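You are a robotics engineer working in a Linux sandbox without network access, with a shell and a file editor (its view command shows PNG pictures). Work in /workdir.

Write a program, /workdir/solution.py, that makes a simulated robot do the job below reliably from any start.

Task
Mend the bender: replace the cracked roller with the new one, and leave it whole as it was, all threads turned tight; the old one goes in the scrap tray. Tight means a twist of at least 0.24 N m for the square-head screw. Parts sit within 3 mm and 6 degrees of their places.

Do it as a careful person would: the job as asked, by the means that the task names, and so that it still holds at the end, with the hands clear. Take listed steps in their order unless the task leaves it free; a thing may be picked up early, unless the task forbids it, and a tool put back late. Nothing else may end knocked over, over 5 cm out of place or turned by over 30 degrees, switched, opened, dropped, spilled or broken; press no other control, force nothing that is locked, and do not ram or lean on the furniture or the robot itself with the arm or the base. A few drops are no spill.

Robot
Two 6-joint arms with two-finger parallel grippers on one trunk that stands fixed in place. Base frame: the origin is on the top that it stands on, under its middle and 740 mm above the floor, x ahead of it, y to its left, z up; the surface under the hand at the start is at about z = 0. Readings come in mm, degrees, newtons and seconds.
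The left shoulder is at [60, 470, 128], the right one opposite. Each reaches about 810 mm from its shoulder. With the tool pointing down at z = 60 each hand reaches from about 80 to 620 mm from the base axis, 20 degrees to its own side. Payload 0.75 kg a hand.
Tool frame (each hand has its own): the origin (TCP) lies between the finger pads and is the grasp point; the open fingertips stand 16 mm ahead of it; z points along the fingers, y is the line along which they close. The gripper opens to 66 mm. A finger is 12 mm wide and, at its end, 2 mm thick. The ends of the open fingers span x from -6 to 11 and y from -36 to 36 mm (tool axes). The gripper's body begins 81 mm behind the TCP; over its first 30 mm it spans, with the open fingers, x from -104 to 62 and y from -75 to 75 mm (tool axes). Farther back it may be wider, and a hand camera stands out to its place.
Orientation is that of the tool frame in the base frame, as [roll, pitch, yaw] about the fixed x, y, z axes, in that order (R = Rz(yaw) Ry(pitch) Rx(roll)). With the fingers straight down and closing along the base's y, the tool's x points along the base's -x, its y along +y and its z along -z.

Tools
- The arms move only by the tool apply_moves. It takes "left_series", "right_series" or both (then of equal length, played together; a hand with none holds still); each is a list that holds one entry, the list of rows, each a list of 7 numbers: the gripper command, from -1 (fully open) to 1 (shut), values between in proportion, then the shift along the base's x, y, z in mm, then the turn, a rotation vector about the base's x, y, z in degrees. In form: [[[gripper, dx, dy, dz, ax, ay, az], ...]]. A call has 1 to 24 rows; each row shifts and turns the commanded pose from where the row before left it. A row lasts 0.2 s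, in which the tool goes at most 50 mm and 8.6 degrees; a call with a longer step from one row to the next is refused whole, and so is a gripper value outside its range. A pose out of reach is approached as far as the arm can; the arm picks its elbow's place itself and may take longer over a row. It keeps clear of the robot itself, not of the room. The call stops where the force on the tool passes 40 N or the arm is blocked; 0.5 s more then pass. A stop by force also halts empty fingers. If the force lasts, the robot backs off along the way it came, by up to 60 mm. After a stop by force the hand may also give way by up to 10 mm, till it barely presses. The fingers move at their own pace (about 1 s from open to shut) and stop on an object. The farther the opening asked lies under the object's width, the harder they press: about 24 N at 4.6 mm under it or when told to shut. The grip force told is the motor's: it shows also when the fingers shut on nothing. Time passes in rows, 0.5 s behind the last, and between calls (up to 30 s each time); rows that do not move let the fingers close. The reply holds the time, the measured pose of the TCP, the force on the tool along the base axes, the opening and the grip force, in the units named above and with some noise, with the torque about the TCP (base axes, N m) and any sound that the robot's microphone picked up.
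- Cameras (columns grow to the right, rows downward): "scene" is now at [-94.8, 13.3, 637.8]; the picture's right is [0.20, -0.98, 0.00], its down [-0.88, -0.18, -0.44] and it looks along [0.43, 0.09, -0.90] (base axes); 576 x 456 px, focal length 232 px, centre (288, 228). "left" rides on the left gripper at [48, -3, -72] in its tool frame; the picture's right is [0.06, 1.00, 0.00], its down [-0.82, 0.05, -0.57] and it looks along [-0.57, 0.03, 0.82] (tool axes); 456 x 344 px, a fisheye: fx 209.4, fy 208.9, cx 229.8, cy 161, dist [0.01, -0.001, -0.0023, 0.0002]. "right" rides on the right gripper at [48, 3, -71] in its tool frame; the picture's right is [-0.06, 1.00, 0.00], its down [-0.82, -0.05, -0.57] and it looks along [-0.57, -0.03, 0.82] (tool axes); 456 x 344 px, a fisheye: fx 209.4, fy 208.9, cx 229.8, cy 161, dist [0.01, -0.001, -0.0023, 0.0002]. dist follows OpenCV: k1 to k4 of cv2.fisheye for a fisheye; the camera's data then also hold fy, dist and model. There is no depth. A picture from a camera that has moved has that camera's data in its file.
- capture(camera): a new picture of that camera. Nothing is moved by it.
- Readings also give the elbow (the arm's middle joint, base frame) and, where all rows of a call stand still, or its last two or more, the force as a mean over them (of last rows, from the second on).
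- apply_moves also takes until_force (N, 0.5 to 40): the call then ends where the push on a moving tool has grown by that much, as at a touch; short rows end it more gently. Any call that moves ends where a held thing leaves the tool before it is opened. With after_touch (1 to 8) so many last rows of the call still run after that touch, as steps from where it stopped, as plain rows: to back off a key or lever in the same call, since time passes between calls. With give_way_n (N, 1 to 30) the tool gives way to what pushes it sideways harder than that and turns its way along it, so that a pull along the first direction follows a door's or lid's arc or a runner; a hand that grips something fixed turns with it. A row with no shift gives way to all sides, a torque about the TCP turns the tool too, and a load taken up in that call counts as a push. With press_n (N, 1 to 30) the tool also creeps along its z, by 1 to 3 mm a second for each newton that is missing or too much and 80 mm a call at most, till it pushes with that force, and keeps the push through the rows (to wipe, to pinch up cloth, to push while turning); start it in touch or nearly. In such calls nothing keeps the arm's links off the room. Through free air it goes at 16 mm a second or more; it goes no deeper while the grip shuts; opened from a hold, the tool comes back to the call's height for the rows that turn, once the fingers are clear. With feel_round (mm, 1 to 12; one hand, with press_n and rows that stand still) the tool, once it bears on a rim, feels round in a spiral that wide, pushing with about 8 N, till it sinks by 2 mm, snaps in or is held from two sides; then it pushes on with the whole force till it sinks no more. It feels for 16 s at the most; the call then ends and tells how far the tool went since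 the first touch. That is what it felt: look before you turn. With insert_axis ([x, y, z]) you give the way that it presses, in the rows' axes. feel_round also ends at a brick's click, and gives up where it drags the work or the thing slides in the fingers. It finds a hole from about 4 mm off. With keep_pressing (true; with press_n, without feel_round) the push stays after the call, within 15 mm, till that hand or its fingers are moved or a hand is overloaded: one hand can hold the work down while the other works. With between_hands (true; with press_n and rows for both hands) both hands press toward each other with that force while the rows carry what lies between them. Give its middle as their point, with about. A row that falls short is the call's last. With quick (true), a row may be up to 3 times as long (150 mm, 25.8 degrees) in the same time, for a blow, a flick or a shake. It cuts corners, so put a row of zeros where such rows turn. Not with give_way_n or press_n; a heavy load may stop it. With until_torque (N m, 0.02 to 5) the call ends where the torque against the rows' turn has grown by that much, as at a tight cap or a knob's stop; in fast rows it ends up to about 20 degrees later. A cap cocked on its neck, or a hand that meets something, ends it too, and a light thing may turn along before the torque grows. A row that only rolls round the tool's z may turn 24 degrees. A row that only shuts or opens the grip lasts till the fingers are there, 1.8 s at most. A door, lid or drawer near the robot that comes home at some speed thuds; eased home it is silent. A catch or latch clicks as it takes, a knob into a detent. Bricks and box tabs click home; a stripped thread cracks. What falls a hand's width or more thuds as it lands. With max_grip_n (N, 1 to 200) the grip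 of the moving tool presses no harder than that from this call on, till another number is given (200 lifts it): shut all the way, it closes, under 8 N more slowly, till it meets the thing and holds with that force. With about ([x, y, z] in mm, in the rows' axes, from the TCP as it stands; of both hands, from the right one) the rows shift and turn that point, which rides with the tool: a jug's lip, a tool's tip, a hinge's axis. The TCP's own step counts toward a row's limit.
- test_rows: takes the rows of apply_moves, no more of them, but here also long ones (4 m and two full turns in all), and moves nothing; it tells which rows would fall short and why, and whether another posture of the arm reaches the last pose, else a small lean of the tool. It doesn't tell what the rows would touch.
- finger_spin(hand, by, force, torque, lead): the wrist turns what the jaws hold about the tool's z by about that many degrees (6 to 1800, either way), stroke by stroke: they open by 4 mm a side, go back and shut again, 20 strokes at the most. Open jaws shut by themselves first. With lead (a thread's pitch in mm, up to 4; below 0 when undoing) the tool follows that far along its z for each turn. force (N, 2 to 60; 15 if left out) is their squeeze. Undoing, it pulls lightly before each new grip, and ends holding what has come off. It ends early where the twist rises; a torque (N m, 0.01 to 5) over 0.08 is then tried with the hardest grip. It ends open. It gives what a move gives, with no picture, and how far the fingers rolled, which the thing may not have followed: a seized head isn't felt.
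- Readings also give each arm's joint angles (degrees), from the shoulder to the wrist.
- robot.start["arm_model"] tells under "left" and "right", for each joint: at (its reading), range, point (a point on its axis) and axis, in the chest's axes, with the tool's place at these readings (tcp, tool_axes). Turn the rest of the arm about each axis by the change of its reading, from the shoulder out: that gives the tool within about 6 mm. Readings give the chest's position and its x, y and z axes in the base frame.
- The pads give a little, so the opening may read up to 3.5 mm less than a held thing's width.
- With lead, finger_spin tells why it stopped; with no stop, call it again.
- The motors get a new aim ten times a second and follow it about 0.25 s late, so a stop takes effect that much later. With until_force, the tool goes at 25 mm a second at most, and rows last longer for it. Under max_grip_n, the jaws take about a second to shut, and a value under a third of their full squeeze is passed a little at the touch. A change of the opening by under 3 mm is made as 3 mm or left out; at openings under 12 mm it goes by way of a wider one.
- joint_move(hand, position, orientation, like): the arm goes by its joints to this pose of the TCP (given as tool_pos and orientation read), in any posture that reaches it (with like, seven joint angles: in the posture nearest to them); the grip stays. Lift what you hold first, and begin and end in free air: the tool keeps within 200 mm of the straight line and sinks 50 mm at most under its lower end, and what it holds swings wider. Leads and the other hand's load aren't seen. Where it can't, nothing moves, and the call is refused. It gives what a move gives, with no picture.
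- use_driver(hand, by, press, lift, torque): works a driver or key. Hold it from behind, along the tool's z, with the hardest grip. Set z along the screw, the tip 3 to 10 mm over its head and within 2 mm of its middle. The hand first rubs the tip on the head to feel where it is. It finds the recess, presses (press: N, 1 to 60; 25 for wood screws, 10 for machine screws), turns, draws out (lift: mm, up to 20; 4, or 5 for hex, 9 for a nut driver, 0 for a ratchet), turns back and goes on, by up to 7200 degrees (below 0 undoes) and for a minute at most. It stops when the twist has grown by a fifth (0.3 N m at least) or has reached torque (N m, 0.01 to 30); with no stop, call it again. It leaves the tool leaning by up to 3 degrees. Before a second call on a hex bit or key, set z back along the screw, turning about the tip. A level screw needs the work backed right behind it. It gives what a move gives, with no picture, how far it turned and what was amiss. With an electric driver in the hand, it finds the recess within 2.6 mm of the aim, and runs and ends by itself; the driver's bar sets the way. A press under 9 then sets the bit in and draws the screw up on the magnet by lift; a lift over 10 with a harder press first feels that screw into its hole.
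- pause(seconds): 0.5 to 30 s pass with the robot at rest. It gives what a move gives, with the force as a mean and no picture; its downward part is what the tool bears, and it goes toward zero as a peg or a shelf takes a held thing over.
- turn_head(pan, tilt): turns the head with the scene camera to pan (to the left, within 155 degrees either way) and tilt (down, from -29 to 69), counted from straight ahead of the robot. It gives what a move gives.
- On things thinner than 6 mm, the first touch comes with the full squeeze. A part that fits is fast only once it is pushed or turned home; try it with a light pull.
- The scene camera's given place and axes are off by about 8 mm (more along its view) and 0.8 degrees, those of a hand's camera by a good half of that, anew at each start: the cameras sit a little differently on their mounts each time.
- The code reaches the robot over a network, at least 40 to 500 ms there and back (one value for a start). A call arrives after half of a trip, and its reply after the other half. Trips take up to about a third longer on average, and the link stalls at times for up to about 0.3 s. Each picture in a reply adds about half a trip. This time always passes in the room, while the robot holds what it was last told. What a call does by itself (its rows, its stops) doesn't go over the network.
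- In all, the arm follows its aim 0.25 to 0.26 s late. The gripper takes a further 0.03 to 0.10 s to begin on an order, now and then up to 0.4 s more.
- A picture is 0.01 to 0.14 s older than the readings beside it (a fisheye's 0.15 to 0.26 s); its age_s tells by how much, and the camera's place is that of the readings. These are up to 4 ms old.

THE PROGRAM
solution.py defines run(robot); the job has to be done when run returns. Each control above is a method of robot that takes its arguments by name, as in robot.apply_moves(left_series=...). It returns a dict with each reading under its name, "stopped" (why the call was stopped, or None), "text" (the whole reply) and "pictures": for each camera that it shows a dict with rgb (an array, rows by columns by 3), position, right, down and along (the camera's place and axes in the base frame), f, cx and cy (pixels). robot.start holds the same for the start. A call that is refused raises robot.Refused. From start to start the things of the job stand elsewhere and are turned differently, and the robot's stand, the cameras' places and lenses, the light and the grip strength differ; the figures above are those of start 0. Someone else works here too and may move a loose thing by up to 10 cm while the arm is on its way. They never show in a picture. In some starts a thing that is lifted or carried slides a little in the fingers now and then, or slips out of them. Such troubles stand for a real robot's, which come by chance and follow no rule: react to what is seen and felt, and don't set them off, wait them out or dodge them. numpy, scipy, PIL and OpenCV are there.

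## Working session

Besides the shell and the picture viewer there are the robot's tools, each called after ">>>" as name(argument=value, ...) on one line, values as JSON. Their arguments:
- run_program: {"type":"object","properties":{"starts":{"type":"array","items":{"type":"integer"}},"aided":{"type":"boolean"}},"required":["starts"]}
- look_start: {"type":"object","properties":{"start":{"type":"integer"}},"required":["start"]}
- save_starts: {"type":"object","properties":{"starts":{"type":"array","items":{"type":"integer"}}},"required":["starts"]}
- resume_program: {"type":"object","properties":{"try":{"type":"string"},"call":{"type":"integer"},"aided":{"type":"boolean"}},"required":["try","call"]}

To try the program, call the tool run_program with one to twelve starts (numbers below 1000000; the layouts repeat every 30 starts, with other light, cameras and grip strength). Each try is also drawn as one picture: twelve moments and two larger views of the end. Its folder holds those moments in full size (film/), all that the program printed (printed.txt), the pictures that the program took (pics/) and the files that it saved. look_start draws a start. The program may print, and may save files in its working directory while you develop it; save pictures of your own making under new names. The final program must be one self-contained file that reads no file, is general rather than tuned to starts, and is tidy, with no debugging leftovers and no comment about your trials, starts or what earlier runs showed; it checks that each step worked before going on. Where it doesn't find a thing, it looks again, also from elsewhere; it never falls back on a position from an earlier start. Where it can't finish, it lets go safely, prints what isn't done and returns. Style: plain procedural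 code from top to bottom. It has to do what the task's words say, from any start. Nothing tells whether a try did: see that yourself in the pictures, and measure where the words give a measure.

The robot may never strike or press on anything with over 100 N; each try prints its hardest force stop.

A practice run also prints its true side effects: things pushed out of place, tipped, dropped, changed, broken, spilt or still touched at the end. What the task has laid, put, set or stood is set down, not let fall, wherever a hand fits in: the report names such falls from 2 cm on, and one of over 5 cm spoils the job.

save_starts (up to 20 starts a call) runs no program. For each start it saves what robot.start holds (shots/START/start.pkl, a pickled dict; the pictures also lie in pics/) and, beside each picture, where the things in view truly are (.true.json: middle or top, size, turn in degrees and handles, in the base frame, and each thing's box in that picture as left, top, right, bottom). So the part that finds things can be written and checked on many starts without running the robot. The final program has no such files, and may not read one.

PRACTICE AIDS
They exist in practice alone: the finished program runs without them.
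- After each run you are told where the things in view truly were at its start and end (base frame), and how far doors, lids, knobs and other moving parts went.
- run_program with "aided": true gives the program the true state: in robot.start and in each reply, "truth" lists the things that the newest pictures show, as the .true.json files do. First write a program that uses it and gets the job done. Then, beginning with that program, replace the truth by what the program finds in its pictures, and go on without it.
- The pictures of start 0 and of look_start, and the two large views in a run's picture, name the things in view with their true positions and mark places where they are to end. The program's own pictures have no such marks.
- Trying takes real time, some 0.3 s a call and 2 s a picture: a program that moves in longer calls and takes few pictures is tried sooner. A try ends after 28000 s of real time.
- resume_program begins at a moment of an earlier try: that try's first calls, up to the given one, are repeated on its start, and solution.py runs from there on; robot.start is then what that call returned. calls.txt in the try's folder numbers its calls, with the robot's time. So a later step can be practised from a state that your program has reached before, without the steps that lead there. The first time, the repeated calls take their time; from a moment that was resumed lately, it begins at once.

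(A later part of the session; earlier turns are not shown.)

>>> run_program(starts=[2050,2051,2052,2053,2054,2055,2056,2057,2058,2059], aided=false)

```text
start 2050: the program ran to its end; ended at 547 s after 341 calls; force stops 0; side effects: none; picture: runs/072_start2050/film.png
truly, at the start (base frame, mm): new roller middle [175.0, -208.0, 11.0], turned 84.0 degrees; bending lever middle [255.0, -50.0, 32.0], turned -90.0 degrees; cover disc middle [255.0, 45.0, 51.0], turned -90.0 degrees; square-head screw middle [255.0, 45.0, 55.0], turned -90.0 degrees; cracked roller middle [255.0, 45.0, 23.0], turned -90.0 degrees; bender scrap top [345.0, 264.0, 4.0], turned -55.0 degrees; box key middle [405.0, -187.0, 63.0], turned -81.0 degrees; key stand middle [405.0, -187.0, 14.0], turned -81.0 degrees; scrap tray middle [345.0, 264.0, 18.0], turned -55.0 degrees; leaflet middle [600.0, 51.0, 133.0], turned -88.0 degrees
truly, at the end (base frame, mm): new roller middle [255.0, 45.0, 23.0], turned 155.0 degrees; bending lever middle [255.0, -50.0, 32.0], turned -90.0 degrees; cover disc middle [255.0, 46.0, 51.0], turned -89.0 degrees; square-head screw middle [255.0, 45.0, 55.0], turned -28.0 degrees; cracked roller middle [360.0, 271.0, 15.0], turned 143.0 degrees; bender scrap top [345.0, 264.0, 4.0], turned -55.0 degrees; scrap tray middle [345.0, 264.0, 18.0], turned -55.0 degrees; box key middle [405.0, -187.0, 63.0], turned -81.0 degrees; key stand middle [405.0, -187.0, 14.0], turned -81.0 degrees
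The screw was twisted with 0.40 N m.
The bender is mended.

start 2051: the program ran to its end; ended at 557 s after 308 calls; force stops 0; side effects: none; picture: runs/072_start2051/film.png
truly, at the start (base frame, mm): new roller middle [96.0, -48.0, 11.0], turned -133.0 degrees; bending lever middle [305.0, 50.0, 32.0], turned -90.0 degrees; cover disc middle [305.0, 145.0, 51.0], turned -90.0 degrees; square-head screw middle [305.0, 145.0, 55.0], turned -90.0 degrees; cracked roller middle [305.0, 145.0, 23.0], turned -90.0 degrees; bender scrap top [384.0, 388.0, 4.0], turned -111.0 degrees; box key middle [377.0, -157.0, 63.0], turned -80.0 degrees; key stand middle [377.0, -157.0, 14.0], turned -80.0 degrees; scrap tray middle [384.0, 388.0, 18.0], turned -111.0 degrees; leaflet middle [639.0, -36.0, 133.0], turned -92.0 degrees
truly, at the end (base frame, mm): new roller middle [305.0, 145.0, 23.0], turned -88.0 degrees; bending lever middle [304.0, 50.0, 32.0], turned -91.0 degrees; cover disc middle [305.0, 144.0, 51.0], turned -89.0 degrees; square-head screw middle [305.0, 145.0, 55.0], turned -28.0 degrees; cracked roller middle [400.0, 390.0, 15.0], turned 145.0 degrees; bender scrap top [384.0, 388.0, 4.0], turned -111.0 degrees; scrap tray middle [384.0, 388.0, 18.0], turned -111.0 degrees; box key middle [377.0, -157.0, 63.0], turned -80.0 degrees; key stand middle [377.0, -157.0, 14.0], turned -80.0 degrees
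The screw was twisted with 0.43 N m.
The bender is mended.

start 2052: the program ran to its end; ended at 454 s after 292 calls; force stops 0; side effects: none; picture: runs/072_start2052/film.png
truly, at the start (base frame, mm): new roller middle [39.0, -188.0, 11.0], turned 19.0 degrees; bending lever middle [255.0, -100.0, 32.0], turned -90.0 degrees; cover disc middle [255.0, -5.0, 51.0], turned -90.0 degrees; square-head screw middle [255.0, -5.0, 55.0], turned -90.0 degrees; cracked roller middle [255.0, -5.0, 23.0], turned -90.0 degrees; bender scrap top [224.0, 222.0, 4.0], turned -109.0 degrees; box key middle [371.0, -332.0, 63.0], turned -57.0 degrees; scrap tray middle [224.0, 222.0, 18.0], turned -109.0 degrees; leaflet middle [599.0, 23.0, 133.0], turned -94.0 degrees; key stand middle [371.0, -332.0, 14.0], turned -57.0 degrees
truly, at the end (base frame, mm): new roller middle [255.0, -5.0, 23.0], turned 61.0 degrees; bending lever middle [255.0, -100.0, 32.0], turned -90.0 degrees; cover disc middle [254.0, -5.0, 51.0], turned -90.0 degrees; square-head screw middle [255.0, -5.0, 55.0], turned -32.0 degrees; cracked roller middle [234.0, 222.0, 15.0], turned -110.0 degrees; bender scrap top [224.0, 222.0, 4.0], turned -109.0 degrees; box key middle [371.0, -332.0, 63.0], turned -57.0 degrees; key stand middle [371.0, -332.0, 14.0], turned -57.0 degrees; scrap tray middle [224.0, 222.0, 18.0], turned -109.0 degrees
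The screw was twisted with 0.50 N m.
The bender is mended.

start 2053: the program ran to its end; ended at 517 s after 316 calls; force stops 0; side effects: none; picture: runs/072_start2053/film.png
truly, at the start (base frame, mm): new roller middle [122.0, 28.0, 11.0], turned 46.0 degrees; bending lever middle [255.0, -50.0, 32.0], turned -90.0 degrees; cover disc middle [255.0, 45.0, 51.0], turned -90.0 degrees; square-head screw middle [255.0, 45.0, 55.0], turned -90.0 degrees; cracked roller middle [255.0, 45.0, 23.0], turned -90.0 degrees; bender scrap top [234.0, 234.0, 4.0], turned -88.0 degrees; box key middle [323.0, -241.0, 63.0], turned -77.0 degrees; scrap tray middle [234.0, 234.0, 18.0], turned -88.0 degrees; key stand middle [323.0, -241.0, 14.0], turned -77.0 degrees; leaflet middle [566.0, 56.0, 133.0], turned -98.0 degrees
truly, at the end (base frame, mm): new roller middle [255.0, 45.0, 23.0], turned 91.0 degrees; bending lever middle [255.0, -50.0, 32.0], turned -90.0 degrees; cover disc middle [255.0, 46.0, 51.0], turned -89.0 degrees; square-head screw middle [255.0, 45.0, 55.0], turned -28.0 degrees; cracked roller middle [241.0, 238.0, 15.0], turned -105.0 degrees; bender scrap top [234.0, 234.0, 4.0], turned -88.0 degrees; box key middle [323.0, -241.0, 63.0], turned -77.0 degrees; scrap tray middle [234.0, 234.0, 18.0], turned -88.0 degrees; key stand middle [323.0, -241.0, 14.0], turned -77.0 degrees
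The screw was twisted with 0.38 N m.
The bender is mended.

start 2054: the program ran to its end; ended at 555 s after 362 calls; force stops 0; side effects: none; picture: runs/072_start2054/film.png
truly, at the start (base frame, mm): new roller middle [207.0, -261.0, 11.0], turned 39.0 degrees; bending lever middle [205.0, -50.0, 32.0], turned -90.0 degrees; cover disc middle [205.0, 45.0, 51.0], turned -90.0 degrees; square-head screw middle [205.0, 45.0, 55.0], turned -90.0 degrees; cracked roller middle [205.0, 45.0, 23.0], turned -90.0 degrees; bender scrap top [229.0, 317.0, 4.0], turned -80.0 degrees; box key middle [361.0, -253.0, 63.0], turned -69.0 degrees; key stand middle [361.0, -253.0, 14.0], turned -69.0 degrees; leaflet middle [532.0, 31.0, 133.0], turned -93.0 degrees; scrap tray middle [229.0, 317.0, 18.0], turned -80.0 degrees
truly, at the end (base frame, mm): new roller middle [205.0, 45.0, 23.0], turned 114.0 degrees; bending lever middle [205.0, -50.0, 32.0], turned -90.0 degrees; cover disc middle [205.0, 46.0, 51.0], turned -90.0 degrees; square-head screw middle [205.0, 45.0, 55.0], turned -31.0 degrees; cracked roller middle [239.0, 323.0, 15.0], turned 116.0 degrees; bender scrap top [229.0, 317.0, 4.0], turned -80.0 degrees; scrap tray middle [229.0, 317.0, 18.0], turned -80.0 degrees; box key middle [361.0, -253.0, 63.0], turned -69.0 degrees; key stand middle [361.0, -253.0, 14.0], turned -69.0 degrees
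Setback: the left jaws stand at 12.9 mm instead of 49.8 mm.
The screw was twisted with 0.48 N m.
The bender is mended.

start 2055: the program ran to its end; ended at 548 s after 357 calls; force stops 0; side effects: none; picture: runs/072_start2055/film.png
truly, at the start (base frame, mm): new roller middle [300.0, -274.0, 11.0], turned 122.0 degrees; bending lever middle [305.0, -50.0, 32.0], turned -90.0 degrees; cover disc middle [305.0, 45.0, 51.0], turned -90.0 degrees; square-head screw middle [305.0, 45.0, 55.0], turned -90.0 degrees; cracked roller middle [305.0, 45.0, 23.0], turned -90.0 degrees; bender scrap top [411.0, 309.0, 4.0], turned -71.0 degrees; box key middle [409.0, -300.0, 63.0], turned -78.0 degrees; scrap tray middle [411.0, 309.0, 18.0], turned -71.0 degrees; leaflet middle [612.0, -133.0, 133.0], turned -85.0 degrees; key stand middle [409.0, -300.0, 14.0], turned -78.0 degrees
truly, at the end (base frame, mm): new roller middle [305.0, 45.0, 23.0], turned 46.0 degrees; bending lever middle [305.0, -50.0, 32.0], turned -90.0 degrees; cover disc middle [305.0, 46.0, 51.0], turned -87.0 degrees; square-head screw middle [305.0, 45.0, 55.0], turned -16.0 degrees; cracked roller middle [426.0, 315.0, 15.0], turned 140.0 degrees; bender scrap top [411.0, 309.0, 4.0], turned -71.0 degrees; box key middle [409.0, -300.0, 63.0], turned -78.0 degrees; key stand middle [409.0, -300.0, 14.0], turned -78.0 degrees; scrap tray middle [411.0, 309.0, 18.0], turned -71.0 degrees
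The screw was twisted with 0.51 N m.
The bender is mended.

start 2056: the program ran to its end; ended at 590 s after 329 calls; force stops 0; side effects: none; picture: runs/072_start2056/film.png
truly, at the start (base frame, mm): new roller middle [180.0, -231.0, 11.0], turned -111.0 degrees; bending lever middle [255.0, 0.0, 32.0], turned -90.0 degrees; cover disc middle [255.0, 95.0, 51.0], turned -90.0 degrees; square-head screw middle [255.0, 95.0, 55.0], turned -90.0 degrees; cracked roller middle [255.0, 95.0, 23.0], turned -90.0 degrees; bender scrap top [192.0, 300.0, 4.0], turned -85.0 degrees; box key middle [298.0, -261.0, 63.0], turned -95.0 degrees; leaflet middle [540.0, -20.0, 133.0], turned -94.0 degrees; scrap tray middle [192.0, 300.0, 18.0], turned -85.0 degrees; key stand middle [298.0, -261.0, 14.0], turned -95.0 degrees
truly, at the end (base frame, mm): new roller middle [255.0, 95.0, 23.0], turned -46.0 degrees; bending lever middle [255.0, 0.0, 32.0], turned -90.0 degrees; cover disc middle [256.0, 95.0, 51.0], turned -90.0 degrees; square-head screw middle [255.0, 95.0, 55.0], turned -29.0 degrees; cracked roller middle [197.0, 311.0, 15.0], turned -99.0 degrees; bender scrap top [192.0, 300.0, 4.0], turned -85.0 degrees; box key middle [298.0, -261.0, 63.0], turned -95.0 degrees; scrap tray middle [192.0, 300.0, 18.0], turned -85.0 degrees; key stand middle [298.0, -261.0, 14.0], turned -95.0 degrees
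The screw was twisted with 0.43 N m.
The bender is mended.

start 2057: the program ran to its end; ended at 539 s after 308 calls; force stops 0; side effects: none; picture: runs/072_start2057/film.png
truly, at the start (base frame, mm): new roller middle [113.0, -201.0, 11.0], turned 116.0 degrees; bending lever middle [255.0, -100.0, 32.0], turned -90.0 degrees; cover disc middle [255.0, -5.0, 51.0], turned -90.0 degrees; square-head screw middle [255.0, -5.0, 55.0], turned -90.0 degrees; cracked roller middle [255.0, -5.0, 23.0], turned -90.0 degrees; bender scrap top [187.0, 172.0, 4.0], turned -88.0 degrees; scrap tray middle [187.0, 172.0, 18.0], turned -88.0 degrees; box key middle [304.0, -377.0, 63.0], turned -52.0 degrees; leaflet middle [564.0, 26.0, 133.0], turned -95.0 degrees; key stand middle [304.0, -377.0, 14.0], turned -52.0 degrees
truly, at the end (base frame, mm): new roller middle [255.0, -4.0, 23.0], turned 28.0 degrees; bending lever middle [255.0, -100.0, 32.0], turned -90.0 degrees; cover disc middle [255.0, -5.0, 51.0], turned -89.0 degrees; square-head screw middle [255.0, -5.0, 55.0], turned -30.0 degrees; cracked roller middle [192.0, 157.0, 15.0], turned -105.0 degrees; bender scrap top [187.0, 172.0, 4.0], turned -88.0 degrees; box key middle [304.0, -377.0, 63.0], turned -52.0 degrees; key stand middle [304.0, -377.0, 14.0], turned -52.0 degrees; scrap tray middle [187.0, 172.0, 18.0], turned -88.0 degrees
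The screw was twisted with 0.46 N m.
The bender is mended.

start 2058: the program ran to its end; ended at 496 s after 334 calls; force stops 0; side effects: none; picture: runs/072_start2058/film.png
truly, at the start (base frame, mm): new roller middle [192.0, -231.0, 11.0], turned -157.0 degrees; bending lever middle [255.0, 0.0, 32.0], turned -90.0 degrees; cover disc middle [255.0, 95.0, 51.0], turned -90.0 degrees; square-head screw middle [255.0, 95.0, 55.0], turned -90.0 degrees; cracked roller middle [255.0, 95.0, 23.0], turned -90.0 degrees; bender scrap top [248.0, 329.0, 4.0], turned -54.0 degrees; box key middle [344.0, -227.0, 63.0], turned -57.0 degrees; key stand middle [344.0, -227.0, 14.0], turned -57.0 degrees; scrap tray middle [248.0, 329.0, 18.0], turned -54.0 degrees; leaflet middle [577.0, 113.0, 133.0], turned -86.0 degrees
truly, at the end (base frame, mm): new roller middle [255.0, 95.0, 23.0], turned -140.0 degrees; bending lever middle [255.0, 0.0, 32.0], turned -90.0 degrees; cover disc middle [255.0, 94.0, 51.0], turned -89.0 degrees; square-head screw middle [255.0, 95.0, 55.0], turned -29.0 degrees; cracked roller middle [258.0, 336.0, 15.0], turned -25.0 degrees; bender scrap top [248.0, 329.0, 4.0], turned -54.0 degrees; scrap tray middle [248.0, 329.0, 18.0], turned -54.0 degrees; box key middle [344.0, -227.0, 63.0], turned -57.0 degrees; key stand middle [344.0, -227.0, 14.0], turned -57.0 degrees
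The screw was twisted with 0.51 N m.
The bender is mended.

start 2059: the program ran to its end; ended at 483 s after 306 calls; force stops 0; side effects: none; picture: runs/072_start2059/film.png
truly, at the start (base frame, mm): new roller middle [295.0, -231.0, 11.0], turned -179.0 degrees; bending lever middle [305.0, -50.0, 32.0], turned -90.0 degrees; cover disc middle [305.0, 45.0, 51.0], turned -90.0 degrees; square-head screw middle [305.0, 45.0, 55.0], turned -90.0 degrees; cracked roller middle [305.0, 45.0, 23.0], turned -90.0 degrees; bender scrap top [421.0, 279.0, 4.0], turned -91.0 degrees; box key middle [404.0, -265.0, 63.0], turned -112.0 degrees; key stand middle [404.0, -265.0, 14.0], turned -112.0 degrees; scrap tray middle [421.0, 279.0, 18.0], turned -91.0 degrees; leaflet middle [633.0, 26.0, 133.0], turned -93.0 degrees
truly, at the end (base frame, mm): new roller middle [305.0, 45.0, 23.0], turned 76.0 degrees; bending lever middle [305.0, -50.0, 32.0], turned -90.0 degrees; cover disc middle [305.0, 46.0, 51.0], turned -91.0 degrees; square-head screw middle [305.0, 45.0, 55.0], turned -29.0 degrees; cracked roller middle [437.0, 284.0, 15.0], turned 152.0 degrees; bender scrap top [421.0, 279.0, 4.0], turned -91.0 degrees; box key middle [404.0, -265.0, 63.0], turned -112.0 degrees; key stand middle [404.0, -265.0, 14.0], turned -112.0 degrees; scrap tray middle [421.0, 279.0, 18.0], turned -91.0 degrees
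The screw was twisted with 0.46 N m.
The bender is mended.
```

```bash
cd /workdir && cmp solution.py dev/final_v8.py && echo identical && python3 -m py_compile solution.py && echo compiles && wc -l solution.py
```

```text
identical
compiles
1667 solution.py
```

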